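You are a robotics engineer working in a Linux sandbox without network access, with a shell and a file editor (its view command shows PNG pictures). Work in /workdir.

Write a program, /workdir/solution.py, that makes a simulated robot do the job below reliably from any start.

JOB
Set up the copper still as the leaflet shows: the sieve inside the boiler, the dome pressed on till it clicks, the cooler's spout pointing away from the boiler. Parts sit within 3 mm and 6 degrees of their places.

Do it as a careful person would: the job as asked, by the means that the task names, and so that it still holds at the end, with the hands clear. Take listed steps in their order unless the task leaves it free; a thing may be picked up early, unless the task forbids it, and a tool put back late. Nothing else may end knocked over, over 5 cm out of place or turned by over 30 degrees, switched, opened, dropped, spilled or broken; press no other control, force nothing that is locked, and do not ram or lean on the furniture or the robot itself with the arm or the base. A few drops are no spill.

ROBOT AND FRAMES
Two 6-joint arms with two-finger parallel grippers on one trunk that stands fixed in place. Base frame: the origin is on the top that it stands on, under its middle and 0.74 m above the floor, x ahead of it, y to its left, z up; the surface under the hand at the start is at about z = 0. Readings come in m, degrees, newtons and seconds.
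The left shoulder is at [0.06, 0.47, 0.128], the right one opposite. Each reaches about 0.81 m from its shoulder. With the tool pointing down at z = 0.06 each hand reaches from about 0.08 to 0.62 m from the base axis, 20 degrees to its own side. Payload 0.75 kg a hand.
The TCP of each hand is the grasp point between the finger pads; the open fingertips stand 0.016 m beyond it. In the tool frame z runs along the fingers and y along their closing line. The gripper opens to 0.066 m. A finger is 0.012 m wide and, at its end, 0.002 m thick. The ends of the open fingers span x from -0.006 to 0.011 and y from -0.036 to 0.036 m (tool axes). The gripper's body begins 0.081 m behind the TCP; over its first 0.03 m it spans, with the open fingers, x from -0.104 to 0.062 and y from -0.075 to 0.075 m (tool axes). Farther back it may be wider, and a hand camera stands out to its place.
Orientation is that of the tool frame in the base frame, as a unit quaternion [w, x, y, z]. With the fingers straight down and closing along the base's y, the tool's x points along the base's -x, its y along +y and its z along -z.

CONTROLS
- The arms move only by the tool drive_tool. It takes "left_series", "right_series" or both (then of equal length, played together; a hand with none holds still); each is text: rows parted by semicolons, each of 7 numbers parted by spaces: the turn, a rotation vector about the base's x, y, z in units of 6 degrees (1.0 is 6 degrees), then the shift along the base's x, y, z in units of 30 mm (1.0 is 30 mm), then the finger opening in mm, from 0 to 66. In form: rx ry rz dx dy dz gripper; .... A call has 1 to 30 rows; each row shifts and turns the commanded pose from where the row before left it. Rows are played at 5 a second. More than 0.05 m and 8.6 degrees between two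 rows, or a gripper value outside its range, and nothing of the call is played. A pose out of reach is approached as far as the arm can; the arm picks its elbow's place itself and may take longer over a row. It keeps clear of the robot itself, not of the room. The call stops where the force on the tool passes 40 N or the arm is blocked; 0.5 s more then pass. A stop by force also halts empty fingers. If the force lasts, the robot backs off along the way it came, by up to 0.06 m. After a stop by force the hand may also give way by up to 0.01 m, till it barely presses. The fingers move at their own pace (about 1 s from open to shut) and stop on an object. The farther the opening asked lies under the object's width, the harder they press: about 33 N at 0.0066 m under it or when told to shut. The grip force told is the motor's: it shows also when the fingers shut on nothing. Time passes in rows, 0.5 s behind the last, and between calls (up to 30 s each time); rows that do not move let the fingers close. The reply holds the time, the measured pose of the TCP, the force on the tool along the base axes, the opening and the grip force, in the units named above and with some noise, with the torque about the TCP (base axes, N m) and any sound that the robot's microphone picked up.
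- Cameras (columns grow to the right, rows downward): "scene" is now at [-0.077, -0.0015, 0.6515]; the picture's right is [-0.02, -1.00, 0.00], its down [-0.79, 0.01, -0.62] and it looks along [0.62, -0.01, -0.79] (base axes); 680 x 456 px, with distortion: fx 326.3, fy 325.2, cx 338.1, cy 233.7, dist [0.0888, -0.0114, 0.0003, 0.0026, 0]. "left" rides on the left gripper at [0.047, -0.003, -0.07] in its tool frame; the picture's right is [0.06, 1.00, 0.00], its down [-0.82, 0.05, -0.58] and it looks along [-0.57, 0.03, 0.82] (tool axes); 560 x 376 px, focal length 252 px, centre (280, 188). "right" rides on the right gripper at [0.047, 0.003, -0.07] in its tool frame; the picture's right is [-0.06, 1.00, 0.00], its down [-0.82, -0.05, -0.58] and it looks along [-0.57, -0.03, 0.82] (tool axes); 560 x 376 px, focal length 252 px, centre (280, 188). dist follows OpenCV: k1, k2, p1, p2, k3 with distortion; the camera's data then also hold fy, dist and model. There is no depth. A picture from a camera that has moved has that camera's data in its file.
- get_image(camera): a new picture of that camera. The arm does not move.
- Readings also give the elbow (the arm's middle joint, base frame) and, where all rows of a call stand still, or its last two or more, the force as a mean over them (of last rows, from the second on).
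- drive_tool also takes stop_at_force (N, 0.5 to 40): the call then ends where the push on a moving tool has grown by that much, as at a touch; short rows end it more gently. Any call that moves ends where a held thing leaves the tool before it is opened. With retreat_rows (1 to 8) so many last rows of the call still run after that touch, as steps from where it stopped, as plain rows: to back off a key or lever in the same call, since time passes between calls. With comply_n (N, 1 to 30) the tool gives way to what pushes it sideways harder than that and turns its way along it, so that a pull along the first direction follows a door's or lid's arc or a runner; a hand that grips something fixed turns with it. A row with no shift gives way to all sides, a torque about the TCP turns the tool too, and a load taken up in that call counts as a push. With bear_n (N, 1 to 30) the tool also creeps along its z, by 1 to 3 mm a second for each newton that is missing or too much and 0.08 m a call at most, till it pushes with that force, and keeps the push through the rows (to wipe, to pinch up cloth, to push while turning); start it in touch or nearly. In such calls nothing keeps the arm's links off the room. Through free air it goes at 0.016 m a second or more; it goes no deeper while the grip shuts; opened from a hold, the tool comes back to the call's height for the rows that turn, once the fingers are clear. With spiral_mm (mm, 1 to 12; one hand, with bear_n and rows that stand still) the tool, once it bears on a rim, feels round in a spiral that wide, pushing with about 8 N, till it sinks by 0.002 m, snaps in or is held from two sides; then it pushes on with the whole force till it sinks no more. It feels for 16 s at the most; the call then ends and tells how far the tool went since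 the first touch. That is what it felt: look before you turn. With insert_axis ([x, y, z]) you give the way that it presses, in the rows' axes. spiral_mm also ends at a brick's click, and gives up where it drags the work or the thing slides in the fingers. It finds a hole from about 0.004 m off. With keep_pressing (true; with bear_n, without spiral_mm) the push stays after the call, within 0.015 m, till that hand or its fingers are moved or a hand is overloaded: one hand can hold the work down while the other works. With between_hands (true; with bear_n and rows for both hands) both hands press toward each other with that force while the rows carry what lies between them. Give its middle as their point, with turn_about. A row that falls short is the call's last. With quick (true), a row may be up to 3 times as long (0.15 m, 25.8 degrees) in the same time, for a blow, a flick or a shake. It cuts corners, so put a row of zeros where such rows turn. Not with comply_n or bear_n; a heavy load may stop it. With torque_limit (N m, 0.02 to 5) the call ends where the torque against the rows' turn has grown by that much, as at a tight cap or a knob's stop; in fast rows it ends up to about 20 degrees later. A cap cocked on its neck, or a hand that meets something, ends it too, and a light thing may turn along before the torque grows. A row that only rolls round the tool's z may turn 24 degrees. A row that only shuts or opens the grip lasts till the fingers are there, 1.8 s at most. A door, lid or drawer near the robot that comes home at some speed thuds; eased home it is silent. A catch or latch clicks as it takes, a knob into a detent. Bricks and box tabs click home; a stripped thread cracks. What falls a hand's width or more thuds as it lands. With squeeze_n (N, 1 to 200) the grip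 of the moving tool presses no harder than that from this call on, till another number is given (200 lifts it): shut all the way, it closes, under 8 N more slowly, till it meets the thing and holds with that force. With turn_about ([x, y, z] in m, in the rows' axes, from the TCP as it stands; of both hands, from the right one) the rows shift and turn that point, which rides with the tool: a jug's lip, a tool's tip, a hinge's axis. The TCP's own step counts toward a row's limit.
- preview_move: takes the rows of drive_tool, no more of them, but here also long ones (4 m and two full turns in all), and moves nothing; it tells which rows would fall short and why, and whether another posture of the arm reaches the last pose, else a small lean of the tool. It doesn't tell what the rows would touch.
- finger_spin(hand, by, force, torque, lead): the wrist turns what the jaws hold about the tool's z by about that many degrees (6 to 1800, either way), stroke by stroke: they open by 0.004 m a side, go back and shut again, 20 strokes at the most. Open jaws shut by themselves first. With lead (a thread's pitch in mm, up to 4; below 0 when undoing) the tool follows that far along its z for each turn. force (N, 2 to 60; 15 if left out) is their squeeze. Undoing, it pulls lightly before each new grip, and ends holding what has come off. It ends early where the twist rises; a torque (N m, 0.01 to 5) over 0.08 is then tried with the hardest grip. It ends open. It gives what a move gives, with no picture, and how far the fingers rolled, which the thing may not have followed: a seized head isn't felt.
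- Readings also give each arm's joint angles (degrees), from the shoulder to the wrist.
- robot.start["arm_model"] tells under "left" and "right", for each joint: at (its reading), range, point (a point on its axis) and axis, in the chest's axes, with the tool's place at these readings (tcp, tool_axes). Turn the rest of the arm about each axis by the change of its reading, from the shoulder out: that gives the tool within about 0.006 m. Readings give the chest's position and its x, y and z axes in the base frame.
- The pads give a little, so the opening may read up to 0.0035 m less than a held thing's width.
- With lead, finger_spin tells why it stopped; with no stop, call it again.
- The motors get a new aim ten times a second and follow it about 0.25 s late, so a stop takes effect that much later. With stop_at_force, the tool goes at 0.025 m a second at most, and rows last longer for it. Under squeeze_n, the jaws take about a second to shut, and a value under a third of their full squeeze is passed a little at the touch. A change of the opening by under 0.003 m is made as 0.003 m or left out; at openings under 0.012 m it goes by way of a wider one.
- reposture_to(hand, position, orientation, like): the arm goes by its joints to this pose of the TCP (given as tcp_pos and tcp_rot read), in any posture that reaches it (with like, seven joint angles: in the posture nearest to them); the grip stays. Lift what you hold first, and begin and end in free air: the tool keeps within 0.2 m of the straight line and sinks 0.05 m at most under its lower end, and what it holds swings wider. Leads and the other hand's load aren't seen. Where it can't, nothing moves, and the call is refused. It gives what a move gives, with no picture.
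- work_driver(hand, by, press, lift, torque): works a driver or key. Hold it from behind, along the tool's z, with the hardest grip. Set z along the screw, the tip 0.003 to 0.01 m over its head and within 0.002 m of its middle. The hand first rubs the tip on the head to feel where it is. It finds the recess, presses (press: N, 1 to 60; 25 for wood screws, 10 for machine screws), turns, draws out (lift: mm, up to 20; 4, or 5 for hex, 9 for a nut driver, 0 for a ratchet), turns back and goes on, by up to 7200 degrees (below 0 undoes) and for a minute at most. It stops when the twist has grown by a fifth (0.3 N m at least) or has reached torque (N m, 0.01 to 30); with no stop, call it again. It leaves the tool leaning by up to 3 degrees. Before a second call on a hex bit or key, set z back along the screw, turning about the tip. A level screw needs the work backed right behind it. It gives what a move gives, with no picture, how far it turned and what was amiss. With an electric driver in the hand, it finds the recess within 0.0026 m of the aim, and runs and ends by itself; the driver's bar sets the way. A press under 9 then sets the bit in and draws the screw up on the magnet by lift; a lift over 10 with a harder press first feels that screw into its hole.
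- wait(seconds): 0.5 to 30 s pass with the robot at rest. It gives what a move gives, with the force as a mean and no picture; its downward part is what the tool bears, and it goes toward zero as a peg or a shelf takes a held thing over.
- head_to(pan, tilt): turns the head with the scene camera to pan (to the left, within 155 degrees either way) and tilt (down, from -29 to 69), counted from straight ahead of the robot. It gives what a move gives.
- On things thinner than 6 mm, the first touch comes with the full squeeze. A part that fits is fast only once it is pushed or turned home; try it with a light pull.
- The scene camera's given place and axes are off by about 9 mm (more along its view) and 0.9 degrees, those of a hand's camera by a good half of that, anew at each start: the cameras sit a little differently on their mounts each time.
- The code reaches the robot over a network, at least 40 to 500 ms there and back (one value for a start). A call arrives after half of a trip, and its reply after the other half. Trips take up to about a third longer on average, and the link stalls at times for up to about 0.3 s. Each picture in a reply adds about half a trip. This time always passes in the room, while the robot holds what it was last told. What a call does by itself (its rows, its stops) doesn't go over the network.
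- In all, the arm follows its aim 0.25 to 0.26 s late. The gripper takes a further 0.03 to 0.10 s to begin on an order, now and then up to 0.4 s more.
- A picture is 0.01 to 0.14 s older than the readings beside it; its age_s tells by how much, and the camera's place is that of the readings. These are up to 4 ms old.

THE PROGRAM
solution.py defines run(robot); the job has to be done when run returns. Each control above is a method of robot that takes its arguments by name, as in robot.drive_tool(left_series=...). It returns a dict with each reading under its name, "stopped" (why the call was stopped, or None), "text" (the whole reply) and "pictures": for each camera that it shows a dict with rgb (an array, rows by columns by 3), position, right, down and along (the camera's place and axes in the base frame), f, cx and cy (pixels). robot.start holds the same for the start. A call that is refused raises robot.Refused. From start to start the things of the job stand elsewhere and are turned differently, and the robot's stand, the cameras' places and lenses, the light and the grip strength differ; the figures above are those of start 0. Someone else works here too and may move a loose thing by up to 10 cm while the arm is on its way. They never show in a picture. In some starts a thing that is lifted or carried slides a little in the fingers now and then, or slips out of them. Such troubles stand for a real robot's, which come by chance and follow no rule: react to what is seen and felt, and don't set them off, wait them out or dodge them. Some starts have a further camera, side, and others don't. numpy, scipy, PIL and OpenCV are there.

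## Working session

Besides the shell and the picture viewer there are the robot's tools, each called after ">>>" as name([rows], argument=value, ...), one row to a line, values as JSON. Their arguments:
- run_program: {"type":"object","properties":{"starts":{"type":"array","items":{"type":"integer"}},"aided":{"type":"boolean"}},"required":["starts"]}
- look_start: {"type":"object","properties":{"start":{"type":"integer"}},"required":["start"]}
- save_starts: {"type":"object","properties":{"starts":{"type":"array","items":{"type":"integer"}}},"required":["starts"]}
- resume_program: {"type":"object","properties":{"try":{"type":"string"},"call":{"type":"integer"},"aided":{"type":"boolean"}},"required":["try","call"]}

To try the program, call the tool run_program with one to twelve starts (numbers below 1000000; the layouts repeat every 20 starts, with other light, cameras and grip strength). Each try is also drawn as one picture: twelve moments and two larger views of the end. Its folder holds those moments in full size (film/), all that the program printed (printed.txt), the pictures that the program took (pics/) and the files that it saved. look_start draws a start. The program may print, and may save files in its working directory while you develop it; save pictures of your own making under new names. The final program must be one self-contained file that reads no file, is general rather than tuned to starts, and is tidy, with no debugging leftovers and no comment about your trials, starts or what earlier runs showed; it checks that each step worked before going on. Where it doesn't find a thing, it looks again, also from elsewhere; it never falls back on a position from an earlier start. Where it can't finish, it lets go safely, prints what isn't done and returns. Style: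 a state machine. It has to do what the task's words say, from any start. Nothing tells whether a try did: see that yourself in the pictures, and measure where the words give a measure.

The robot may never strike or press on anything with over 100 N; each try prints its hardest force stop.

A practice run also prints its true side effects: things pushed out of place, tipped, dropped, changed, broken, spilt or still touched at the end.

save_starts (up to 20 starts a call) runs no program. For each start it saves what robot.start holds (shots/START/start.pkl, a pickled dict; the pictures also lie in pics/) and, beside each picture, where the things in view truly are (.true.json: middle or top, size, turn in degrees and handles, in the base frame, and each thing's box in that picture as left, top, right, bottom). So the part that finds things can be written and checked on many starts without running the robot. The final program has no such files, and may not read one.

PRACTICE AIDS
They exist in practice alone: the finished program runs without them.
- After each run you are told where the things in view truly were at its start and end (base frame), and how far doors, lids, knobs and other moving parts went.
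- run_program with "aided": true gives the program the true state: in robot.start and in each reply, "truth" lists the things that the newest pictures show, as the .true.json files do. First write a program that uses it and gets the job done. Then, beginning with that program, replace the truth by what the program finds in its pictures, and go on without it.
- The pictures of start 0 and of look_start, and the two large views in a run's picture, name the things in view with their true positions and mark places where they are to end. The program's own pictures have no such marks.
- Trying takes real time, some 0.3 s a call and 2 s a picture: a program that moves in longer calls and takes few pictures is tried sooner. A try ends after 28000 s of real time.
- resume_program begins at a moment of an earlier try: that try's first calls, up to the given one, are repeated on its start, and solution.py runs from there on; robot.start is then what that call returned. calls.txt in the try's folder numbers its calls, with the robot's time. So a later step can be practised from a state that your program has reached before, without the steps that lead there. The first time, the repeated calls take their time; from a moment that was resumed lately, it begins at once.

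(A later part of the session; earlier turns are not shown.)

```bash
cd /workdir; cat src/f_belief.py src/g_plan.py
```

```text
# ---------------------------------------------------------------- what is believed

JOINT_DOUBT = np.diag((np.array([0.8, 0.5, 0.6, 2.2, 1.8, 3.0]) * DEG) ** 2)
SHOULDER_DOUBT = doubts((5, 2, 1.5), 0.25)
FLEX_DOUBT = doubts(0.3, 0.06)      # what is left of an arm's error; it fades as the posture changes
MOUNT_DOUBT = doubts(5, 0.4)
HEAD_DOUBT = doubts((7, 7, 12), 0.7)
SHAPE_DOUBT = doubts(0.1, 0.1)      # what one fit can't tell, however long its outline


class Belief:
    """A tree of frames (arms, cameras and things) with one covariance over all their errors."""

    def __init__(self):
        self.parent, self.local, self.slot, self.first_doubt = {}, {}, {}, {}
        self.covariance = np.zeros((0, 0))
        self.offset = {hand: np.zeros(6) for hand in HANDS}
        self.reading = {hand: PARKED for hand in HANDS}
        self.opening = {hand: WIDE_OPEN for hand in HANDS}
        self.shunned = []   # for each step that failed, both arms' postures
        for hand in HANDS:
            self.put(hand + " shoulder", None, SHOULDERS[hand], SHOULDER_DOUBT)
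            self.put(hand + " joints", hand + " shoulder", pose(), JOINT_DOUBT)
            self.put(hand, hand + " joints", pose(), FLEX_DOUBT)
            self.put(hand + " camera", hand, pose(), MOUNT_DOUBT)
        self.put("head", None, pose(), doubts(0, 0))
        self.put("scene camera", "head", pose(), HEAD_DOUBT)

    def put(self, name, parent, local, doubt):
        """Sets a frame anew, as seen from its parent."""
        if name not in self.slot:
            self.slot[name] = slice(len(self.covariance), len(self.covariance) + 6)
            self.covariance = np.pad(self.covariance, (0, 6))
        slot = self.slot[name]
        self.parent[name], self.local[name], self.first_doubt[name] = parent, local, doubt
        self.covariance[slot], self.covariance[:, slot] = 0, 0
        self.loosen(name, doubt)

    def loosen(self, name, doubt):
        self.covariance[self.slot[name], self.slot[name]] += doubt

    def start_over(self):
        """Keeps the estimates, but is as unsure of them as at first."""
        for name in self.local:
            self.put(name, self.parent[name], self.local[name], self.first_doubt[name])

    def things(self):
        return [name for name in SHAPES if name in self.local]

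    def held(self, hand):
        return next((name for name in self.things() if self.parent[name] == hand), None)

    def angles(self, hand):
        return self.reading[hand] + self.offset[hand]

    def frame(self, name):
        if name is None:
            return pose()
        local = chain(self.angles(name.split()[0]))[6] if name.endswith("joints") else self.local[name]
        return self.frame(self.parent[name]) @ local

    def sway(self, name, point):
        """How the errors shift a point that is fixed to a frame, and turn the frame."""
        if name is None:
            return np.zeros((6, len(self.covariance)))
        result, above = self.sway(self.parent[name], point), self.frame(self.parent[name])
        if name.endswith("joints"):
            result[:, self.slot[name]] = jacobian(above @ chain(self.angles(name.split()[0])), point)
        else:
            result[:, self.slot[name]] = lever(point - carry(above, self.local[name][:3, 3])) @ np.kron(np.eye(2), above[:3, :3])
        return result

    def sway_between(self, name, other):
        origin = self.frame(name)[:3, 3]
        return self.sway(name, origin) - self.sway(other, origin)

    def attach(self, name, parent):
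        """From now on the thing goes along with another parent."""
        change, above = np.eye(len(self.covariance)), self.frame(parent)
        change[self.slot[name]] = np.kron(np.eye(2), above[:3, :3].T) @ self.sway_between(name, parent)
        self.covariance = change @ self.covariance @ change.T
        self.local[name], self.parent[name] = inverse(above) @ self.frame(name), parent

    def read_arm(self, hand, reading, opening):
        kept, slot = np.exp(-norm(reading - self.reading[hand]) / (60 * DEG)), self.slot[hand]
        self.local[hand] = nudged(pose(), kept * between(pose(), self.local[hand]))
        self.covariance[slot] *= kept
        self.covariance[:, slot] *= kept
        self.loosen(hand, (1 - kept ** 2) * FLEX_DOUBT)
        self.reading[hand], self.opening[hand] = reading, opening

    def correct(self, step):
        for name in self.local:
            if name.endswith("joints"):
                self.offset[name.split()[0]] = self.offset[name.split()[0]] + step[self.slot[name]]
            else:
                self.local[name] = nudged(self.local[name], step[self.slot[name]])

    def doubt_between(self, name, other):
        sway = self.sway_between(name, other)
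        return sway @ self.covariance @ sway.T + SHAPE_DOUBT

    def learn(self, name, other, frame, information):
        """Takes in that a thing is best thought at this frame while the other stays where it is now."""
        before = self.doubt_between(name, other)
        gain = np.linalg.solve(before, self.sway_between(name, other) @ self.covariance).T
        seen = inverse(self.frame(other)) @ frame
        step = between(self.frame(name), frame)
        left_over = SHAPE_DOUBT @ np.linalg.solve(before, step)
        for _ in range(3):
            self.correct(gain @ step)
            step = between(self.frame(name), self.frame(other) @ seen) - left_over
        self.covariance -= gain @ (before - np.linalg.inv(np.linalg.inv(before) + information)) @ gain.T
        self.covariance = (self.covariance + self.covariance.T) / 2

    def arm_bodies(self, hand, angles=None, opening=None):
        """The shapes of an arm with their frames, as it is or in one or many other postures."""
        frames = self.frame(hand + " shoulder") @ chain(self.angles(hand) if angles is None else angles)
        gap = round((self.opening[hand] if opening is None else opening) / MM, 1)
        shapes = [*LINK_SHAPES.items(), (6, fingers(gap))]
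        return [(shape, frames[..., link, :, :]) for link, shape in shapes]

    def bodies(self, *but):
        """Everything solid that is known, but for the named things and arms."""
        found = [(SHAPES[name], self.frame(name)) for name in self.things() if name not in but] + [(MAST, pose())]
        for hand in HANDS:
            if hand not in but:
                found += [(PLINTH, SHOULDERS[hand]), *self.arm_bodies(hand)]
        return found

    def in_sight(self, camera, *but):
        """The bodies that may hide something from a camera."""
        return self.bodies(camera, *but) + (self.arm_bodies(camera)[-1:] if camera in HANDS else [])

    def measure(self, picture, camera, name, **options):
        """Fits a thing, or a hand's own fingers, to a picture and learns from it if it fits well."""
        shape = self.arm_bodies(name)[-1][0] if name in HANDS else SHAPES[name]
        others = self.bodies(name) if name in HANDS else self.in_sight(camera, name)
        camera += " camera"
        found = fit(picture, self.frame(camera), (shape, self.frame(name)), others, self.doubt_between(name, camera), **options)
        if found.quality > GOOD_FIT:
            self.learn(name, camera, found.frame, found.information)
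        return found

    def adopt_best(self, trials):
        """Of some trials, each a score, a belief and its fits, takes over the best one and returns its fits."""
        _, belief, fits = max(trials, key=lambda trial: trial[0])
        vars(self).update(vars(belief))
        return fits

    def measure_all(self, picture, camera, names):
        """Fits several things, beginning with one that most of the others then agree with."""
        eye, trials = self.frame(camera + " camera"), []
        lengths = {name: len(trace(picture, eye, (SHAPES[name], self.frame(name)))) for name in names}
        shown = sorted((name for name in names if lengths[name] >= SHORTEST), key=lambda name: -lengths[name] * (name != "leaflet"))
        for first in range(min(3, max(1, len(shown)))):
            trial = copy.deepcopy(self)
            fits = {name: trial.measure(picture, camera, name) for name in shown[first:] + shown[:first]}
            trials.append((sum(ramp(found.quality, 0.4, 0.7) for found in fits.values()), trial, fits))
            if trials[-1][0] > 0.6 * sum(found.length >= SHORTEST for found in fits.values()):
                break
        return {name: found.quality for name, found in self.adopt_best(trials).items() if found.length > max(20, lengths[name] / 2)}

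    def track(self, pictures, name, slack):
        """Follows a thing in some cameras' pictures, in light or shade, and tells how well it fits the best of them.
        Slack is how far it may have slipped on its parent, should that fit them clearly better."""
        trials = []
        for order in [tuple(pictures), *itertools.permutations(pictures)]:
            trial = copy.deepcopy(self)
            trial.loosen(name, slack * bool(trials))
            fits = {camera: trial.measure(pictures[camera], camera, name, leniency=0.4) for camera in order}
            if not trials:
                weights = [min(found.length, 120) + 1e-3 for found in fits.values()]
            score = np.average([fits[camera].quality for camera in pictures], weights=weights)
            trials.append((score - 0.04 - 8 / sum(weights) if trials else max(score, GOOD_FIT), trial, fits))
            if trials[0][0] > 0.84 or sum(weights) < 2 * SHORTEST:
                break
        return max(found.quality for found in self.adopt_best(trials).values())

    def cost(self, hand, postures):
        """What speaks against some postures: their strain, and their likeness to those in which a step failed."""
        return strain(postures) + sum(1.5 * np.exp(-(unlike(postures, other[hand]) / 0.5) ** 2) for other in self.shunned)

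    def solve(self, hand, tools):
        return solve_arm(inverse(self.frame(hand + " shoulder")) @ tools @ inverse(self.local[hand]))

    def tool(self, hand, angles):
        return self.frame(hand + " shoulder") @ chain(angles)[..., 6, :, :] @ self.local[hand]


# ---------------------------------------------------------------- planning

PINCH = np.array([3.0, 0.0, 10.0]) * MM    # where the pads hold a part, in the tool frame
EYE = np.array([47.0, 0.0, -70.0]) * MM     # about where a hand's camera sits
GAZE = np.array([-np.sin(15 * DEG), 0, np.cos(15 * DEG)])   # where a hand's camera sees past the fingers
LIFT = 0.035
ROOMY = 0.02        # the distance kept from everything on the way


class Setback(Exception):
    """A step did not work out."""


class Space:
    """Where one arm can go with what it holds."""

    def __init__(self, belief, hand, opening=None, without=(), extra=(), floor=0.0):
        self.belief, self.hand, self.opening, self.floor = belief, hand, opening, floor
        self.load = None if belief.held(hand) in without else belief.held(hand)
        self.obstacles = belief.bodies(hand, self.load, *without) + list(extra)

    def clearance(self, postures):
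        movers = self.belief.arm_bodies(self.hand, postures, self.opening)
        if self.load:
            movers.append((SHAPES[self.load], movers[-1][1] @ self.belief.local[self.load]))
        found = [gaps(movers, *body) for body in self.obstacles] + [gaps(movers[2:], PLINTH, SHOULDERS[self.hand])]
        return np.min(found + [shape.lowest(frames) - self.floor for shape, frames in movers[2:]], axis=0)

    def stations(self, start, goal):
        """Postures that a way might lead through."""
        found, chance = [start, goal, PARKED], np.random.default_rng(0)
        for share in (0, 1, 0.3, 0.7):
            posture = start + share * (goal - start)
            tool = self.belief.tool(self.hand, posture)
            shifts = [height * UP for height in (0.03, 0.07, 0.12, 0.2)] + [-back * tool[:3, 2] for back in (0.04, 0.1)]
            found += list(self.belief.solve(self.hand, np.array([shifted(tool, shift) for shift in shifts])))
            found += [posture + tuck * (PARKED - posture) * [0, 1, 1, 0, 0, 0] for tuck in (0.2, 0.5, 1)]
            found += list(found[-2] + chance.normal(size=(6, 6)) * 15 * DEG)
        found = np.array(found)
        allowed = ((found > LOWEST_ANGLES) & (found < HIGHEST_ANGLES)).all(axis=1)
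        allowed[allowed] = self.clearance(found[allowed]) > ROOMY / 2
        return np.r_[found[:2], found[2:][allowed[2:]]]

    def way(self, start, goal):
        """Postures from start to goal, with a free straight line in joint angles from each to the next."""
        stations = self.stations(start, goal)
        at_ends = self.clearance(stations[:2])
        costs = sweep(stations[:, None] - stations) + 0.08
        free = set()
        while True:
            total, before = dijkstra(costs, indices=1, return_predecessors=True)
            if np.isinf(total[0]):
                raise Setback(f"the {self.hand} arm has no free way")
            route = [0]
            while route[-1] != 1:
                route.append(before[route[-1]])
            for a, b in set(zip(route, route[1:])) - free:
                line = np.linspace(stations[a], stations[b], int(costs[a, b] / 0.012))
                near_ends = at_ends - 0.2 * np.abs(at_ends) - MM + 0.1 * sweep(line[:, None] - stations[:2])
                if (self.clearance(line) < np.minimum(ROOMY, near_ends.min(axis=1))).any():
                    costs[a, b] = costs[b, a] = np.inf
                    break
                free.add((a, b))
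            else:
                return stations[route[1:]]


def sweep(change):
    """About how far the hand travels for a change of posture."""
    return np.linalg.norm(change * [0.6, 0.6, 0.45, 0.25, 0.25, 0.12], axis=-1)


def grips(part, frame):
    """The tool frames that can take a part as it lies, in the part's frame, and a cost for each.
    A grip is raised a little where the fingertips would touch what the part lies on."""
    tilts = (-60, -45, -35, -25, -12, 0, 12, 25, 35, 45, 55, 65) if lean(frame) < 20 * DEG else range(-180, 180, 6)
    leans = np.array([pose(axes=rot_y(-tilt * DEG) @ DOWN) @ pose(-PINCH) for tilt in tilts])
    tools = frame @ (HOLDS[part].pinches[:, None] @ leans).reshape(-1, 4, 4)
    raised = np.maximum(0, SHAPES[part].lowest(frame) + 1.2 * MM - fingers(clear_opening(part) / MM).lowest(tools))
    tools[:, 2, 3] += raised
    tools = inverse(frame) @ tools[(tools[:, 2, 2] < -0.35) & (raised < 7 * MM)]
    off_middle = np.linalg.norm(tools[:, :2, :3] @ PINCH + tools[:, :2, 3], axis=1)
    blinded = 1 - ramp(SHAPES[part].distance(tools[:, :3, :3] @ EYE + tools[:, :3, 3]), 0.03, 0.055)
    return tools, 3 * np.arccos(np.clip(-tools[:, 2, 2], -1, 1)) ** 2 + 2 * tools[:, 2, 1] ** 2 + 600 * off_middle ** 2 + 3 * blinded


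def clear_opening(part):
    return min(WIDE_OPEN, (HOLDS[part].width + 24) * MM)


def backed(tools, back, up=0.0):
    """Tool frames drawn back along the fingers and raised."""
    result = tools.copy()
    result[..., :3, 3] += up * UP - back * tools[..., :3, 2]
    return result


class Move(NamedTuple):
    cost: float
    hand: str
    grip: np.ndarray    # the tool in the part's frame
    goal: np.ndarray    # the part's frame when it is put down
    seat: Seat


class Spot:
    """What it costs one hand to take a part from some frames, or to leave it there, with each of some grips."""

    def __init__(self, belief, hand, part, frames, depth, choice):
        self.belief, self.hand, self.part, self.frames, self.choice = belief, hand, part, frames, choice
        tools = frames[:, None] @ choice[0]
        self.postures = belief.solve(hand, np.array([tools, backed(tools, 0.012), backed(tools, 0.03), backed(tools, 0.05, 0.04),
                                                     backed(tools, 0, LIFT + depth * MM)]))
        self.costs = belief.cost(hand, self.postures).max(axis=0)
        self.costs[~(np.ptp(self.postures, axis=0).max(axis=-1) < 45 * DEG)] = np.inf
        self.checked = np.isinf(self.costs)

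    def check(self, rows, columns):
        """Adds what the closeness of other things costs, for those frames and grips."""
        new = ~self.checked[rows, columns]
        rows, columns = np.unique([rows[new], columns[new]], axis=1)
        if len(rows):
            postures, opening = self.postures[:, rows, columns], clear_opening(self.part)
            space = Space(self.belief, self.hand, opening, without=(self.part, OTHER[self.hand]))
            room = space.clearance(postures.reshape(-1, 6)).reshape(len(postures), -1)
            *_, palm, tips = self.belief.arm_bodies(self.hand, postures[:3], opening)
            back = np.linalg.inv(self.frames[rows])
            own = gaps([(shape, (back @ frames).reshape(-1, 4, 4)) for shape, frames in (palm, tips)], SHAPES[self.part], pose())
            tight = np.minimum(room.min(axis=0), own.reshape(3, -1).min(axis=0) - MM)
            crowding = np.maximum(1 - room / np.array([0.01, 0.012, 0.015, ROOMY, ROOMY])[:, None], 0) ** 2
            self.costs[rows, columns] += np.where(tight > 0.5 * MM, 3 * crowding.sum(axis=0), np.inf)
            self.checked[rows, columns] = True


def takers(belief, part, frame, depth=0.0):
    return [Spot(belief, hand, part, frame[None], depth, grips(part, frame)) for hand in HANDS]


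def holder(belief, part):
    """The spot of a part that is in a hand already."""
    spot = Spot(belief, belief.parent[part], part, belief.frame(part)[None], 0, (inverse(belief.local[part])[None], np.zeros(1)))
    spot.costs[:], spot.checked[:] = 0, True
    return spot


def best_move(source, frames, seat, limit=np.inf, extra=0.0):
    """The cheapest way for a hand to bring a part from a spot to one of the frames, if one costs less than the limit."""
    tools, grip_costs = source.choice
    if not (source.costs + grip_costs < limit).any():
        return None
    target = Spot(source.belief, source.hand, source.part, frames, seat.depth, source.choice)
    target.costs += extra
    while True:
        costs = source.costs + target.costs + grip_costs
        order = np.argsort(costs, axis=None)[:40]
        rows, columns = np.unravel_index(order[costs.flat[order] < limit], costs.shape)
        if not len(rows):
            return None
        if source.checked[0, columns[0]] and target.checked[rows[0], columns[0]]:
            return Move(costs[rows[0], columns[0]], source.hand, tools[columns[0]], target.frames[rows[0]], seat)
        source.check(0 * rows, columns)
        target.check(rows, columns)


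def cheapest(moves):
    return min(filter(None, moves), key=lambda move: move.cost, default=None)


def seat_frame(belief, seat):
    """Where a part belongs, going by where the things that carry it are now."""
    points = np.array([carry(belief.frame(thing), np.array(point) * MM) for thing, point, _ in seat.mates])
    along = points[-1] - points[0]
    axes = rot_z(np.arctan2(along[1], along[0]) if len(points) > 1 else heading(belief.frame(seat.mates[0][0])))
    return pose(points.mean(axis=0) - axes @ np.mean([own for _, _, own in seat.mates], axis=0) * MM, axes)


def free_places(belief, part):
    """Places on the table with room for a part, the handiest first."""
    spots = np.array([(x, y, 0) for x in np.arange(0.14, 0.5, 0.02) for y in np.arange(-0.4, 0.41, 0.02)])
    room = np.min([shape.distance(carry(inverse(frame), spots + 0.02 * UP)) for shape, frame in belief.bodies(part)], axis=0)
    room -= SHAPES[part].radius
    chosen = []
    for k in np.argsort(np.hypot(spots[:, 0] - 0.2, 2 * spots[:, 1]) - 6 * np.minimum(room, 0.06)):
        if room[k] > 0.015 and len(chosen) < 8 and all(norm(spots[k] - other) > 0.07 for other in chosen):
            chosen.append(spots[k])
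    return chosen


def stopovers(belief, part):
    """Seats and frames where a part can be set down upright to be taken anew."""
    holders = {"thermometer": IN_STAND, "pipe": IN_REST}
    if part not in holders:
        turns = around(8 if SEATS[part].spins == 1 else 1)
        return [(ON_TABLE, pose(place) @ turn) for place in free_places(belief, part) for turn in turns]
    return [(holders[part], seat_frame(belief, holders[part]))] if holders[part].mates[0][0] in belief.things() else []


def turn_over(sources):
    """A move that lays a fallen part down less overturned, or with its top toward an arm that can stand it up."""
    belief, part, moves = sources[0].belief, sources[0].part, []
    spins = around(12)[:6 if lean(belief.frame(part)) > 160 * DEG else 1]
    stances = (fallen_stances(part)[::2, None] @ spins).reshape(-1, 4, 4)
    tilts = np.array([lean(stance) for stance in stances])
    for place, source in itertools.product(free_places(belief, part)[:4], sources):
        toward = unit(min((SHOULDERS[hand][:2, 3] - place[:2] for hand in HANDS), key=norm))
        frames = np.array([shifted(stance, place - carry(stance, SHAPES[part].middle) * [1, 1, 0]) for stance in stances])
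        moves.append(best_move(source, frames, LYING, extra=(30 * tilts - 6 * stances[:, :2, 2] @ toward)[:, None]))
    return cheapest(moves)


def plan_move(belief, part):
    """The next move of a part: into its seat, or to a stopover if two moves are much easier than one."""
    seat, frame = SEATS[part], belief.frame(part)
    sources = [holder(belief, part)] if belief.parent[part] in HANDS else takers(belief, part, frame)
    goals = seat_frame(belief, seat) @ around(seat.spins)
    best = cheapest(best_move(source, goals, seat) for source in sources)
    for halt, stop in stopovers(belief, part):
        limit = best.cost - 4 if best else np.inf
        first = limit > 1 and cheapest(best_move(source, stop @ around(seat.spins), halt, limit) for source in sources)
        second = first and cheapest(best_move(source, goals, seat, limit - first.cost) for source in takers(belief, part, stop, halt.depth))
        if second:
            best = first._replace(cost=first.cost + second.cost + 4)
    return best or (turn_over(sources) if lean(frame) > 20 * DEG else None)


def viewpoints(belief, hand, point, distances, tilts):
    """Postures from which a hand's camera looks at a point."""
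    eye = belief.local[hand + " camera"][:3, 3]
    tools = np.array([pose(point) @ spin @ pose(axes=rot_y(-tilt * DEG) @ DOWN) @ pose(-eye - GAZE * distance)
                      for spin in around(24) for tilt in tilts for distance in distances])
    postures = belief.solve(hand, tools)
    return postures[np.isfinite(strain(postures))]


def share_seen(camera, body, others):
    """How much of the outline of each of a body's solids shows in a hand camera's picture, on average."""
    (shape, frame), eye = body, camera[:3, 3]
    numbers, points = (column[::5] for column in shape.outline(carry(inverse(frame), eye))[:2])
    points, owners = carry(frame, points) - eye, shape.owners[numbers]
    x, y, z = (points @ camera[:3, :3]).T
    free = cast(eye, unit(points), [body, *in_line(eye, body, others)])[0] > np.linalg.norm(points, axis=1) - 2 * MM
    shown = free & (np.abs(x) < z) & (np.abs(y) < 0.7 * z)
    return np.mean([shown[owners == owner].mean() for owner in set(owners)])


def best_view(space, postures, costs, watched):
    """The posture that shows the watched bodies best for its cost, among those that keep well clear of everything."""
    if not len(postures):
        return None
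    belief, hand = space.belief, space.hand
    costs = np.where(space.clearance(postures) > 1.5 * ROOMY, costs + 0.4 * belief.cost(hand, postures), np.inf)
    best, least = None, np.inf
    for k in np.argsort(costs)[:120]:
        if costs[k] < least:
            camera = belief.tool(hand, postures[k]) @ belief.local[hand + " camera"]
            others = space.obstacles + belief.arm_bodies(hand, postures[k], NEARLY_SHUT)[-1:]
            seen = [share_seen(camera, body, [other for other in others if other[0] is not body[0]]) for body in watched]
            cost = costs[k] + 8 * (1 - np.mean(seen or [1]))
            if cost < least:
                best, least = postures[k], cost
    return best
```

```bash
cd /workdir; cat src/e_arms.py src/h_drive.py; cat dev/tail.py dev/x_drop.py dev/build.py
```

```text
# ---------------------------------------------------------------- the robot's build

SHOULDERS = {"left": pose((0.06, 0.47, 0.128)), "right": pose((0.06, -0.47, 0.128))}
JOINT_SIGNS = {"left": np.array([-1, 1, 1, -1, 1, -1]), "right": np.ones(6)}
JOINT_AXES = (2, 1, 1, 0, 1, 0)
UPPER_ARM, FOREARM, HAND = np.array([0.05955, 0, 0.3]), 0.3, 0.19974
FLANGE = pose((HAND, 0, 0), rot_y(np.pi / 2))
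LINKS = (pose(), pose(), pose(UPPER_ARM, rot_y(-np.pi / 2)), pose((FOREARM, 0, 0)), pose(), pose())
LOWEST_ANGLES = np.array([-110, -75, 26, -150, 9, -173]) * DEG
HIGHEST_ANGLES = np.array([110, 68, 165, 150, 124, 173]) * DEG
PARKED = np.array([0, -25, 95, 0, 100, 0]) * DEG
DOWN = np.diag([-1.0, 1.0, -1.0])
WIDE_OPEN, NEARLY_SHUT = 0.066, 0.012

MAST = Shape(Tube(ROBOT, [(0, 0, 0), (0, 0, 70)], 48), Tube(ROBOT, [(0, 0, 70), (-150, 0, 600)], 35),
             Tube(ROBOT, [(-160, 0, 650), (-100, 0, 680)], 25))
PLINTH = Shape(Lathe(ROBOT, [(0, -128), (112, -128), (112, -112), (80, -110), (75, -55), (60, -45), (60, 20), (0, 20)]))
LINK_SHAPES = {
    1: Shape(Tube(ROBOT, [(0, 0, 40), (0, 0, 290)], 34, False), Tube(ROBOT, [(10, 0, 300), (60, 0, 300)], 54, False)),
    2: Shape(Tube(ROBOT, [(0, 0, 0), (50, 0, 0)], 54, False), Tube(ROBOT, [(80, 0, 0), (295, 0, 0)], 35, False)),
    6: Shape(Tube(ROBOT, [(0, 0, -195), (0, 0, -120)], 35, False), Tube(ROBOT, [(0, -56, -96), (0, 56, -96)], 26, False),
             Tube(ROBOT, [(-30, 0, -120), (-78, 0, -100)], 30, False), Tube(ROBOT, [(20, 0, -100), (46, 0, -90)], 19, False)),
}


@functools.lru_cache(64)
def fingers(gap):
    """Both fingers in the tool frame, at an opening in mm."""
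    blade = np.array([(8.4, 0, 16), (-1.5, 0, 16), (8.4, 1.55, 16), (-1.5, 1.55, 16),
                      (20.5, 6.2, -45), (-23.8, 6.2, -45), (20.5, 29, -45), (-23.8, 29, -45)]) + [0, gap / 2, 0]
    knuckle = np.array([(0, 24, -52), (0, 20, -72)]) + [0, gap / 2, 0]
    return Shape(*[solid for side in ([1, 1, 1], [1, -1, 1])
                   for solid in (Block(ROBOT, blade * side), Tube(ROBOT, knuckle * side, 26, False))])


def chain(angles):
    """The frames of the six links and of the tool, seen from the shoulder, for one posture or many."""
    frames, frame = [], np.eye(4)
    for link, axis, angle in zip(LINKS, JOINT_AXES, np.moveaxis(np.asarray(angles), -1, 0)):
        i, j = (axis + 1) % 3, (axis + 2) % 3
        turn = np.tile(np.eye(4), angle.shape + (1, 1))
        turn[..., i, i] = turn[..., j, j] = np.cos(angle)
        turn[..., j, i], turn[..., i, j] = np.sin(angle), -np.sin(angle)
        frame = frame @ link @ turn
        frames.append(frame)
    return np.stack(frames + [frame @ FLANGE], axis=-3)


def jacobian(frames, point):
    """How each joint shifts a point of the tool and turns the tool."""
    axes = frames[np.arange(6), :3, JOINT_AXES]
    return np.c_[np.cross(axes, point - frames[:6, :3, 3]), axes].T


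def solve_arm(tools):
    """The postures for tool frames seen from the shoulder; not-a-number where there is none."""
    x, y, z = np.moveaxis(tools[..., :3, 3] - HAND * tools[..., :3, 2], -1, 0)
    out, upper = np.hypot(x, y), norm(UPPER_ARM)
    span = np.hypot(out, z)
    with np.errstate(invalid="ignore"):
        raised = np.arctan2(out, z) - np.arccos((upper ** 2 + span ** 2 - FOREARM ** 2) / (2 * upper * span))
        lowered = np.arctan2(out, z) + np.arccos((FOREARM ** 2 + span ** 2 - upper ** 2) / (2 * FOREARM * span))
    shoulder = raised - np.arctan2(UPPER_ARM[0], UPPER_ARM[2])
    angles = np.stack([np.arctan2(y, x), shoulder, lowered - shoulder, 0 * x, 0 * x, 0 * x], axis=-1)
    wrist = np.swapaxes(chain(angles)[..., 2, :3, :3], -1, -2) @ tools[..., :3, :3] @ FLANGE[:3, :3].T
    angles[..., 3] = np.arctan2(wrist[..., 1, 0], -wrist[..., 2, 0])
    angles[..., 4] = np.arccos(np.clip(wrist[..., 0, 0], -1, 1))
    angles[..., 5] = np.arctan2(wrist[..., 0, 1], wrist[..., 0, 2])
    allowed = ((angles > LOWEST_ANGLES) & (angles < HIGHEST_ANGLES)).all(axis=-1) & (out > 0.07)
    return np.where(allowed[..., None], angles, np.nan)


def unlike(angles, other):
    return np.nan_to_num(np.linalg.norm((angles - other) * [2, 2, 1.5, 1.2, 1.2, 0.5], axis=-1))


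def strain(angles):
    """A cost that grows as a posture nears its limits or twists the forearm."""
    room = np.minimum(angles - LOWEST_ANGLES, HIGHEST_ANGLES - angles) / (np.array([10, 10, 28, 20, 14, 22]) * DEG)
    cost = 6 * (np.maximum(1 - room, 0) ** 2).sum(axis=-1) + 0.5 * angles[..., 3] ** 2 + 0.03 * angles[..., 5] ** 2
    return np.where(room.min(axis=-1) > 0.25, cost, np.inf)


# ---------------------------------------------------------------- driving

STIFFNESS = np.array([1.5, 4.7, 4.0, 1.5, 1.7, 0.3]) / DEG      # N m a radian
FRICTION = np.array([0.25, 0.6, 0.45, 0.1, 0.08, 0.32]) * DEG   # how far a moving joint trails its aim
BRISK, STEADY, GENTLE = 0.036, 0.022, 0.005                     # m a row
WIGGLE = np.outer([1, -1, 1, -1, 0], [0, 0, 0, 0, 0, DEG])      # the arm heeds tiny steps only while it is in motion


def sag(angles, load):
    """How far the weight of the arm and of its load turns each joint from its aim."""
    frames = chain(angles)
    weights = ((2, frames[2, :3, 3], 8.4), (3, frames[3, :3, 3], 4.4), (6, carry(frames[6], (-0.015, 0, -0.11)), 8.3))
    torque = sum(-weight * jacobian(frames, point)[2] * (np.arange(6) < count) for count, point, weight in weights)
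    loaded = -load * jacobian(frames, carry(frames[6], PINCH))[2] / STIFFNESS
    return torque * np.array([0.15, 0.15, 0.15, 0.6, 0.6, 0.6]) * DEG + loaded


def within_reach(hand, postures):
    if not np.isfinite(postures).all():
        raise Setback(f"the {hand} arm can't reach that far")
    return postures


class Rig:
    """The robot's controls. Every reading goes into the belief, and every move allows for the joints' sag and friction."""

    def __init__(self, robot):
        self.robot, self.belief = robot, Belief()
        self.lead = {hand: np.zeros(6) for hand in HANDS}   # of each aim over its joint, sag aside
        self.free_lead = dict(self.lead)                    # as it was when the tool last moved freely
        self.grip = dict.fromkeys(HANDS, WIDE_OPEN)
        self.load = dict.fromkeys(HANDS, 0.0)
        self.tool_read, self.reply, self.heard_click = {}, {}, False
        self.note(robot.start)
        self.aim = {hand: angles - sag(angles, 0) for hand, angles in self.belief.reading.items()}
        for hand in HANDS:
            self.belief.local[hand + " camera"] = inverse(self.tool_read[hand]) @ self.picture(hand).told

    def note(self, reply):
        self.reply = {**self.reply, **reply}
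        self.heard_click |= any(sound in reply.get("text", "") for sound in ("snap", "click"))
        for hand in HANDS:
            axes = Rotation.from_quat(np.roll(self.reply[hand + "_tcp_rot"], -1)).as_matrix()
            self.tool_read[hand] = tool = pose(self.reply[hand + "_tcp_pos"], axes)
            angles = np.delete(self.reply[hand + "_joint angles"], 2) * DEG * JOINT_SIGNS[hand]
            frames, scale = SHOULDERS[hand] @ chain(angles), np.repeat([DEG / MM, 1], 3)
            slopes = jacobian(frames, tool[:3, 3]) * scale[:, None]
            angles += np.linalg.solve(slopes.T @ slopes + np.eye(6), slopes.T @ (between(frames[6], tool) * scale))
            self.belief.read_arm(hand, angles, self.reply[hand + "_finger_gap"])

    def picture(self, camera):
        picture = Picture(self.robot.get_image(camera=camera)["pictures"][camera])
        if camera == "scene":
            self.belief.local["head"] = picture.told
        return picture

    def drive(self, hand, readings, leads, **options):
        """Plays a row for each posture that the arm is to read."""
        aims = np.array([self.aim[hand]] + [angles - sag(angles, self.load[hand]) + lead for angles, lead in zip(readings, leads)])
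        tools = chain(aims)[:, 6]
        steps = [between(a, b) for a, b in zip(tools, tools[1:])]
        rows = [np.r_[step[3:] / (6 * DEG), step[:3] / (30 * MM), self.grip[hand] / MM] for step in steps]
        series = "; ".join(" ".join(f"{value:.5f}" for value in row) for row in rows)
        self.note(self.robot.drive_tool(**{hand + "_series": series}, **options))
        now = self.belief.reading[hand]
        self.aim[hand] = now if self.reply["stopped"] else aims[-1]
        self.lead[hand] = self.aim[hand] - now + sag(now, self.load[hand])
        if self.reply["stopped"]:
            raise Setback(f"the {hand} arm was stopped: {self.reply['stopped']}")

    def follow(self, hand, postures, pace):
        """Goes smoothly through the postures."""
        path = within_reach(hand, np.array([self.belief.angles(hand), *postures])) - self.belief.offset[hand]
        path = np.concatenate([np.linspace(a, b, 2 + int(norm(b - a) / 0.05)) for a, b in zip(path, path[1:])])
        tools = chain(path)[:, 6]
        steps = np.array([between(a, b) for a, b in zip(tools, tools[1:])])
        lengths = np.max([np.linalg.norm(steps[:, :3], axis=1), 0.29 * np.linalg.norm(steps[:, 3:], axis=1),
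                          0.2 * np.abs(np.diff(path, axis=0)).max(axis=1)], axis=0)
        along = np.r_[0, np.cumsum(lengths + 1e-9)] / pace
        stops = np.linspace(0, along[-1], 2 + int(along[-1] / 22))
        for first, last in zip(stops, stops[1:]):
            speeds = np.convolve(np.ones(1 + int(last - first)), np.ones(1 + min(3, int(last - first))))
            shares = first + (last - first) * np.r_[0, np.cumsum(speeds), speeds.sum()] / speeds.sum()
            self.glide(hand, np.array([np.interp(shares, along, column) for column in path.T]).T)

    def glide(self, hand, readings):
        """Drives with each aim ahead of its joint by the friction. What a joint then misses by is allowed for next time."""
        start, lead, leads = self.belief.reading[hand], np.clip(self.lead[hand], -FRICTION, FRICTION), []
        for way in np.sign(np.diff(readings, axis=0)) * (np.ptp(readings, axis=0) > 0.1 * DEG):
            lead = np.where(way == 0, lead, way * FRICTION)
            leads.append(lead)
        self.drive(hand, readings, leads + [lead])
        drift = (self.lead[hand] - lead) * (np.abs(self.belief.reading[hand] - start) > 1.5 * DEG)
        self.aim[hand], self.lead[hand] = self.aim[hand] - 0.7 * drift, self.lead[hand] - 0.7 * drift
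        self.free_lead[hand] = self.lead[hand]

    def travel(self, space, goal, pace=BRISK):
        if sweep(within_reach(space.hand, goal) - self.belief.angles(space.hand)) > 0.004:
            for posture in space.way(self.belief.angles(space.hand), goal):
                self.follow(space.hand, [posture], pace)

    def reach(self, hand, tool, pace=GENTLE):
        """Moves the tool to a frame in a straight line."""
        start = self.belief.frame(hand)
        step = between(start, tool)
        shares = np.linspace(0, 1, 2 + int(norm(step[:3]) / 0.008))[1:]
        self.follow(hand, self.belief.solve(hand, np.array([nudged(start, share * step) for share in shares])), pace)

    def shift(self, hand, shift, pace=GENTLE):
        self.reach(hand, shifted(self.belief.frame(hand), shift), pace)

    def inch(self, hand, way, advance, point, shift, twist):
        """Advances a little along a way. Meanwhile the wrist, which sticks least, shifts a point
        of the tool across that way and twists about it. Returns how far that point advanced."""
        tool = self.belief.frame(hand)
        wrist = carry(tool, (0, 0, -HAND))
        across = np.eye(3) - np.outer(way, way)
        slopes = np.r_[across @ lever(point - wrist)[:3, 3:], [0.08 * way], 0.015 * np.eye(3)]
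        turn = np.linalg.lstsq(slopes, np.r_[across @ shift, 0.08 * twist, 0, 0, 0], rcond=None)[0]
        goal = self.belief.solve(hand, pose(wrist + advance * way, rot(turn)) @ shifted(tool, -wrist))
        change = within_reach(hand, goal) - self.belief.angles(hand)
        self.drive(hand, self.belief.reading[hand] + np.outer([0.4, 0.8, 1, 1, 1], change), self.lead[hand] + WIGGLE)
        gone = (carry(self.belief.frame(hand) @ inverse(tool), point) - point) @ way
        if gone > 0.7 * advance:
            self.free_lead[hand] = self.lead[hand]
        return gone

    def push(self, hand, point, force):
        """Bears on what the tool touches with a force at a point, in the present posture."""
        frames = self.belief.frame(hand + " shoulder") @ chain(self.belief.angles(hand))
        lead = self.free_lead[hand] + jacobian(frames, point)[:3].T @ force / STIFFNESS
        self.drive(hand, 4 * [self.belief.reading[hand]], np.linspace(self.lead[hand], lead, 5)[1:])

    def set_fingers(self, hand, opening, **options):
        self.grip[hand] = opening
        self.drive(hand, 2 * [self.belief.reading[hand]], 2 * [self.lead[hand]], **options)

    def turn_head(self, pan, tilt):
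        self.note(self.robot.head_to(pan=pan, tilt=tilt))


# ================================================================ DEV
import pickle, traceback, time as _time
np.set_printoptions(precision=2, suppress=True, linewidth=200)
U6 = np.array([MM] * 3 + [DEG] * 3)
NAMES = {'still base':'base','spirit burner':'burner','iron trivet':'trivet','copper boiler':'boiler','herb sieve':'sieve','copper dome':'dome','copper cooler':'cooler','swan neck pipe':'pipe','still thermometer':'thermometer','small wooden stand':'stand','pipe rest':'rest','leaflet':'leaflet'}
LOG, TRUTH, DEV = [], {}, dict(job=None, state='', npic=0)
def true_pose(t):
    n=NAMES[t['name']]; R=rot_z(t['yaw']*DEG); c=np.array([*t['centre'][:2],t['foot_top_z'][0]])
    if n=='cooler': c=c-R@[.0145,0,0]
    return pose(c,R)
class Spy:
    def __init__(s, r): s.r = r; s.start = r.start; s.Refused = r.Refused; s.n = 0; s.keep(r.start)
    def keep(s, rep):
        for t in rep.get('truth') or []:
            if t['name'] in NAMES: TRUTH[NAMES[t['name']]] = t
    def __getattr__(s, name):
        def call(**a):
            rep = getattr(s.r, name)(**a); s.n += 1; s.keep(rep)
            d = {k: v for k, v in rep.items() if k != 'pictures'}
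            d['pictures'] = {c: {k: v for k, v in p.items() if k != 'rgb'} for c, p in (rep.get('pictures') or {}).items()}
            for p in (rep.get('pictures') or {}).values(): p['call'] = s.n
            LOG.append(('call', s.n, DEV['state'], name, a, d))
            return rep
        return call
def patch(cls, name):
    def deco(f):
        old = getattr(cls, name)
        setattr(cls, name, functools.wraps(old)(lambda *a, **k: f(old, *a, **k)))
    return deco
@patch(Picture, '__init__')
def _(old, self, data): old(self, data); self.call = data.get('call')
@patch(Belief, 'measure')
def _(old, self, picture, camera, name, *a, **k):
    cam, f0, S = self.frame(camera + ' camera'), self.frame(name), self.doubt_between(name, camera + ' camera')
    world = {n: self.frame(n) for n in self.things()}; arms = {h: (self.frame(h + ' shoulder'), self.angles(h), self.opening[h]) for h in HANDS}
    f = old(self, picture, camera, name, *a, **k); e = between(f0, f.frame)
    LOG.append(('fit', picture.call, DEV['state'], camera, name, cam, f0, S, tuple(f), world, arms))
    self.said = getattr(self, 'said', '') + (f'{camera[0]}#{picture.call} q{f.quality:.2f}x{f.length} m{np.sqrt(e @ np.linalg.solve(S, e)):.1f} ' if f.length >= 12 else ''); self.used = getattr(self, 'used', [])[-3:] + [len(LOG) - 1]
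    if f.length >= 12 and DEV['state'] in ('calibrate', 'survey') and f.quality < .5:
        print(f'      fit#{picture.call} {camera[0]} {name} q{f.quality:.2f}x{f.length} d{e / U6} m{np.sqrt(e @ np.linalg.solve(S, e)):.1f}')
    return f
@patch(Belief, 'track')
def _(old, self, pictures, name, slack):
    self.said = ''; n0 = len(LOG); f0 = self.frame(name); q = old(self, pictures, name, slack); used = self.used[-len(pictures):]
    LOG[n0:] = [LOG[k] for k in used]
    if self.said: print(f"      fit {name} {self.said}{'SLIP' if used[0] > n0 else ''} d{between(f0, self.frame(name)) / U6} sz{np.sqrt(self.doubt_between(name, 'base')[5, 5]) / DEG:.1f}")
    self.said = ''; return q
@patch(Rig, 'drive')
def _(old, self, hand, readings, leads, **o):
    q0, l0 = self.belief.reading[hand], self.lead[hand]
    try: return old(self, hand, readings, leads, **o)
    finally:
        q = self.belief.reading[hand]; r = self.reply; job = DEV['job']; extra = ''
        LOG.append(('drive', self.robot.n, DEV['state'], hand, q0, l0, np.array(readings), np.array(leads), q, r[hand + '_wrist_force'], r[hand + '_torque']))
        if DEV['state'] in ('insert', 'press') and job.part in self.belief.local:
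            try: m = job.misfit(); extra = f' off{m[1].ravel() / MM} tw{m[2] / DEG:.1f} lean{lean(self.belief.frame(job.part)) / DEG:.1f}'
            except Exception: pass
        sound = [l for l in r['text'].split('\n') if not l.startswith(('time', 'left_', 'right_', 'chest', 'head')) and l.strip()]
        print(f"    #{self.robot.n} t{r['time']:.0f} {hand[0]} n{len(readings)} go{between(chain(q0)[6], chain(readings[-1])[6])[:3] / MM} miss{between(chain(readings[-1])[6], chain(q)[6])[:3] / MM} F{r[hand + '_wrist_force']} gap{r[hand + '_finger_gap'] / MM:.1f}/{r[hand + '_finger_force']}{extra}", *[x[:200] for x in sound])
@patch(Lookout, 'find')
def _(old, self, picture, camera, name):
    t0 = _time.process_time(); old(self, picture, camera, name); B = self.belief; t = TRUTH.get(name)
    print(f'    find#{picture.call} {camera[0]} {name}', (B.frame(name)[:3, 3] / MM).round() if name not in self.missing else 'NONE', f'yaw{heading(B.frame(name)) / DEG:.0f} lean{lean(B.frame(name)) / DEG:.0f}' if name not in self.missing else '', t and (t['centre'], t['yaw'], t['tilt']), f'{_time.process_time() - t0:.1f}s')
@patch(Lookout, 'turn')
def _(old, self, picture, camera, name):
    m = old(self, picture, camera, name); t = TRUTH.get(name)
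    print(f'    turn#{picture.call} {camera[0]} {name} margin {m:.0f} yaw{heading(self.belief.frame(name)) / DEG:.0f}', name in self.unturned, t and t['yaw'])
@patch(Lookout, 'inspect')
def _(old, self, name, hands):
    t0 = _time.process_time(); old(self, name, hands); f = self.belief.frame(name); t = TRUTH.get(name)
    print(f'    inspect#{self.rig.robot.n} {name}', 'NONE' if name in self.missing else '', (carry(f, SHAPES[name].middle) / MM).round(), f'lean{lean(f) / DEG:.0f} low{SHAPES[name].lowest(f) / MM:.1f}', t and (t['centre'], t['foot_top_z'], t['tilt']), f'{_time.process_time() - t0:.1f}s')
def watch_state(name):
    @patch(Job, name)
    def _(old, self, *a):
        DEV['state'] = name; m = self.move
        print(f"== {name} {self.part} #{self.rig.robot.n} cpu{_time.process_time():.0f}", f'{m.hand} tilt{np.arccos(np.clip(-m.grip[2, 2], -1, 1)) / DEG * np.sign(-m.grip[2, 0] + 1e-6):.0f} cost{m.cost:.1f}' if name == 'approach' else '')
        try: return old(self, *a)
        finally:
          if name in ('grasp', 'insert', 'press', 'check') and self.part in self.belief.local:
            B = self.belief; f = B.frame(self.part); t = TRUTH.get(self.part)
            print('   est', self.part, f[:3, 3] / MM, f'lean{lean(f) / DEG:.1f} in base', between(pose(), inverse(B.frame('base')) @ f) / U6, 'truth', t and (t['centre'], t['foot_top_z'], t['tilt'], t['yaw']))
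            if B.parent[self.part] in HANDS: print('   in hand', between(inverse(m.grip), B.local[self.part]) / U6)
for _n in STATES.split():
    if hasattr(Job, _n): watch_state(_n)
def run(robot):
    try:
        job = DEV['job'] = Job(Spy(robot)); job.run()
        print('DONE', job.done, {k: v for k, v in job.tries.items() if v > 1}, f'cpu{_time.process_time():.0f}')
    except Exception: print(traceback.format_exc())
    finally:
        pickle.dump(LOG, open('log.pkl', 'wb')); print(' ' * 3000)


_hover = Job.hover
def hover(self):
    if not hasattr(self, 'to_drop'):
        self.rng = np.random.default_rng(int(abs(sum(self.rig.robot.start['left_tcp_pos'])) * 1e4))
        self.to_drop = {'pipe', 'thermometer', list(SEATS)[self.rng.integers(6)]}
    if self.part not in self.to_drop: return _hover(self)
    self.to_drop.discard(self.part); hand = self.move.hand; q = self.belief.angles(hand)
    way = Space(self.belief, hand).way(q, self.belief.solve(hand, self.over_goal(LIFT))); share = self.rng.uniform(.1, .7)
    self.rig.follow(hand, [q + share * (way[0] - q)], STEADY)
    z = SHAPES[self.part].lowest(self.belief.frame(self.part))
    self.rig.set_fingers(hand, WIDE_OPEN); self.rig.set_fingers(hand, 0.0)
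    raise Setback(f'FORCED DROP {self.part} share {share:.2f} z {z:.3f}')
Job.hover = hover
import glob,sys
s=''.join(open(f).read() for f in sorted(glob.glob('/workdir/src/*.py')))
if 'final' not in sys.argv:
    s+="\nSTATES='clear_view survey calibrate choose approach grasp bring insert press release check recover finish'\n"
    for x in sys.argv[1:]: s+=open(f'/workdir/dev/x_{x}.py').read()
    s+=open('/workdir/dev/tail.py').read()
compile(s,'solution.py','exec'); open('/workdir/solution.py','w').write(s); print(len(s.split('\n')),'lines')
```

```bash
cd /workdir; cat dev/rl.py dev/t5.py dev/t6.py; grep -n -E "inspect#(482|535|550)" runs/016_start4/printed.txt; awk '/inspect#482/,/inspect#550/' runs/016_start4/printed.txt | cut -c1-170 | grep -v '^    #' | head -60
```

```text
from lib import *
from PIL import Image
class Run:
    def __init__(s,name):
        s.name=name; s.dir=glob.glob(f'/workdir/runs/{name}')[0]; s.L=pickle.load(open(s.dir+'/log.pkl','rb'))
        s.calls={r[1]:r for r in s.L if r[0]=='call'}; s.fits=[r for r in s.L if r[0]=='fit']
        files=sorted(glob.glob(s.dir+'/pics/*.png')+glob.glob(s.dir+'/pics/*.jpg'),key=lambda f:int(os.path.basename(f).split('_')[0])); files=[f for f in files if not os.path.basename(f).startswith('000')]
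        s.file=dict(zip([n for n,r in s.calls.items() if r[3]=='get_image'],files))
    @functools.lru_cache(40)
    def pic(s,n):
        r=s.calls[n]; c=r[4]['camera']; assert c in s.file[n],(c,s.file[n])
        raw=np.array(Image.open(s.file[n]).convert('RGB')); p=Picture({**r[5]['pictures'][c],'rgb':raw}); p.raw=raw; p.call=n; return p
    def truth(s,n,name):
        for k in range(n,0,-1):
            for t in s.calls[k][5].get('truth') or []:
                if NAMES.get(t['name'])==name: return t
    def others(s,r):
        _,n,st,camera,name,cam,f0,S,f,world,arms=r
        B=[(SHAPES[k],v) for k,v in world.items() if k!=name]+[(MAST,pose())]
        for h,(sh,q,g) in arms.items():
            F=sh@chain(q); b=[(x,F[l]) for l,x in LINK_SHAPES.items()]+[(fingers(round(g/MM,1)),F[6])]
            B+=b[-1:] if h==camera else b+[(PLINTH,SHOULDERS[h])]
        return B
    def crop(s,r,size=240,frame=None,draw=True,label='',zoom=1.15):
        _,n,st,camera,name,cam,f0,S,f,world,arms=r; p=s.pic(n); frame=f[0] if frame is None else frame; sh=SHAPES[name]
        m=carry(frame,sh.middle); c=p.project(cam,m); rad=max(12,zoom*sh.radius*p.focal[0]/norm(m-cam[:3,3])); k=size/2/rad
        im=cv2.warpAffine(p.raw[:,:,::-1].copy(),np.array([[k,0,size/2-k*c[0]],[0,k,size/2-k*c[1]]]),(size,size),flags=cv2.INTER_CUBIC)
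        if draw:
            for u in trace(p,cam,(sh,frame),s.others(r)).pixel: cv2.circle(im,tuple(np.round((u-c)*k+size/2).astype(int)),0 if k<2.5 else 1,(0,255,0),-1)
        cv2.putText(im,label or f'{n}{camera[0]} q{f[2]:.2f}',(2,12),0,.42,(0,0,255),1); return im
def sheet(ims,cols=6,out='/workdir/tmp/a.png'):
    ims=list(ims); ims+=[0*ims[0]]*(-len(ims)%cols)
    cv2.imwrite(out,np.vstack([np.hstack(ims[i:i+cols]) for i in range(0,len(ims),cols)]))
from rl import *
ims=[]; size=int(sys.argv[1]); cols=int(sys.argv[2])
for spec in sys.argv[3:]:
    run,name,calls=spec.split(':'); R=Run(run)
    for n in calls.split(','):
        r=[r for r in R.fits if r[4]==name and r[1]==int(n)][-1]; ims.append(R.crop(r,size,zoom=float(os.environ.get('Z',1.0)),draw=not os.environ.get('RAW')))
sheet(ims,cols)
from rl import *
# t6.py run name calls  : search with all stances
R=Run(sys.argv[1]); name=sys.argv[2]
for n in map(int,sys.argv[3].split(',')):
    r=list([r for r in R.fits if r[1]==n][-1]); r[4]=name; t0=time.time()
    F=search((R.pic(n),r[5],R.others(r)),SHAPES[name],np.concatenate([upright_stances(name),fallen_stances(name)]),doubts(2,(.5,.5,8)))
    print(n,r[3],f'{time.time()-t0:.0f}s',*[f'| q{f.quality:.2f}x{f.length} {(carry(f.frame,SHAPES[name].middle)/MM).round()} l{lean(f.frame)/DEG:.0f}' for f in F[:4]])
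654:    inspect#482 thermometer  [ 274. -376.   14.] lean179 low0.0 ([0.278, -0.372, 0.014], [0.0, 0.028], 180) 6.2s
712:    inspect#535 thermometer NONE [145.  23.  15.] lean91 low0.0 ([0.145, 0.025, 0.015], [-0.006, 0.036], 90) 7.0s
723:    inspect#550 thermometer NONE [146.  30.  22.] lean161 low3.6 ([0.145, 0.025, 0.015], [-0.006, 0.036], 90) 9.0s
    inspect#482 thermometer  [ 274. -376.   14.] lean179 low0.0 ([0.278, -0.372, 0.014], [0.0, 0.028], 180) 6.2s
== choose thermometer #483 cpu72 
== approach thermometer #483 cpu76 right tilt-126 cost60.4
      fit thermometer r#485 q0.75x111 m0.9  d[-0.4   0.68 -0.2  -0.55 -0.21 -0.01] sz2.1
      fit thermometer r#487 q0.86x141 m0.6  d[ 0.1   0.    0.2   0.09 -0.06  0.05] sz2.1
      fit thermometer r#489 q0.78x143 m0.7  d[-0.13  0.23 -0.05  0.12  0.01  0.03] sz2.2
      fit thermometer r#493 q0.89x148 m0.6  d[ 0.09 -0.21 -0.05  0.04  0.07 -0.  ] sz2.2
== grasp thermometer #493 cpu77 
      fit thermometer r#496 q0.84x137 m1.4  d[ 0.93 -1.06 -0.38 -0.    0.62  0.01] sz2.5
   est thermometer [ 275.62 -375.67   62.58] lean179.8 in base [   3.25 -486.81   63.03  178.9    18.12    0.19] truth ([0.279, -0.372, 0.049], [0.035, 0.063], 180, 168.0
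   in hand [-0.06  0.15  1.75  0.4   0.67 -0.48]
== bring thermometer #496 cpu77 
      fit thermometer r#501 q0.88x146 m1.2 l#502 q0.65x119 m4.1  d[-0.14 -0.71  0.79  0.12 -0.55 -0.67] sz0.3
      fit thermometer r#504 q0.87x147 m0.9 l#505 q0.65x114 m1.4  d[-0.12 -0.15  0.35 -0.42 -0.12 -0.26] sz0.3
== insert thermometer #505 cpu77 
      fit thermometer r#509 q0.83x146 m1.2 l#510 q0.69x115 m1.6  d[ 0.37 -0.08 -0.31  0.41  0.16  0.37] sz0.3
      fit thermometer r#514 q0.86x142 m0.3 l#515 q0.66x118 m1.4  d[ 0.03 -0.06  0.14 -0.1   0.11 -0.15] sz0.2
   est thermometer [143.37   7.5   13.57] lean89.7 in base [-212.14 -143.47   13.6   -92.25    5.59   41.23] truth ([0.141, 0.024, 0.015], [-0.007, 0.036], 89, -169.0)
   in hand [ 0.21 -0.12 -0.71 -0.73 -0.1   0.34]
== release thermometer #515 cpu78 
== check thermometer #519 cpu78 
      fit thermometer r#520 q0.73x109 m3.1 l#521 q0.49x118 m2.1  d[ 4.35  1.23 -0.91 -1.01 -0.17  0.18] sz0.4
   est thermometer [147.72   8.9   15.36] lean90.8 in base [-208.21 -141.13   15.39  -93.33    6.1    41.  ] truth ([0.145, 0.025, 0.015], [-0.006, 0.036], 90, -170.0)
== survey thermometer #521 cpu78 
    inspect#535 thermometer NONE [145.  23.  15.] lean91 low0.0 ([0.145, 0.025, 0.015], [-0.006, 0.036], 90) 7.0s
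    find#536 s thermometer NONE  ([0.145, 0.025, 0.015], -170.0, 90) 3.2s
    find#538 s thermometer NONE  ([0.145, 0.025, 0.015], -170.0, 90) 3.3s
    find#540 s thermometer [148.  34.  35.] yaw141 lean161 ([0.145, 0.025, 0.015], -170.0, 90) 3.0s
== choose thermometer #542 cpu95 
== survey thermometer #542 cpu95 
    inspect#550 thermometer NONE [146.  30.  22.] lean161 low3.6 ([0.145, 0.025, 0.015], [-0.006, 0.036], 90) 9.0s
```

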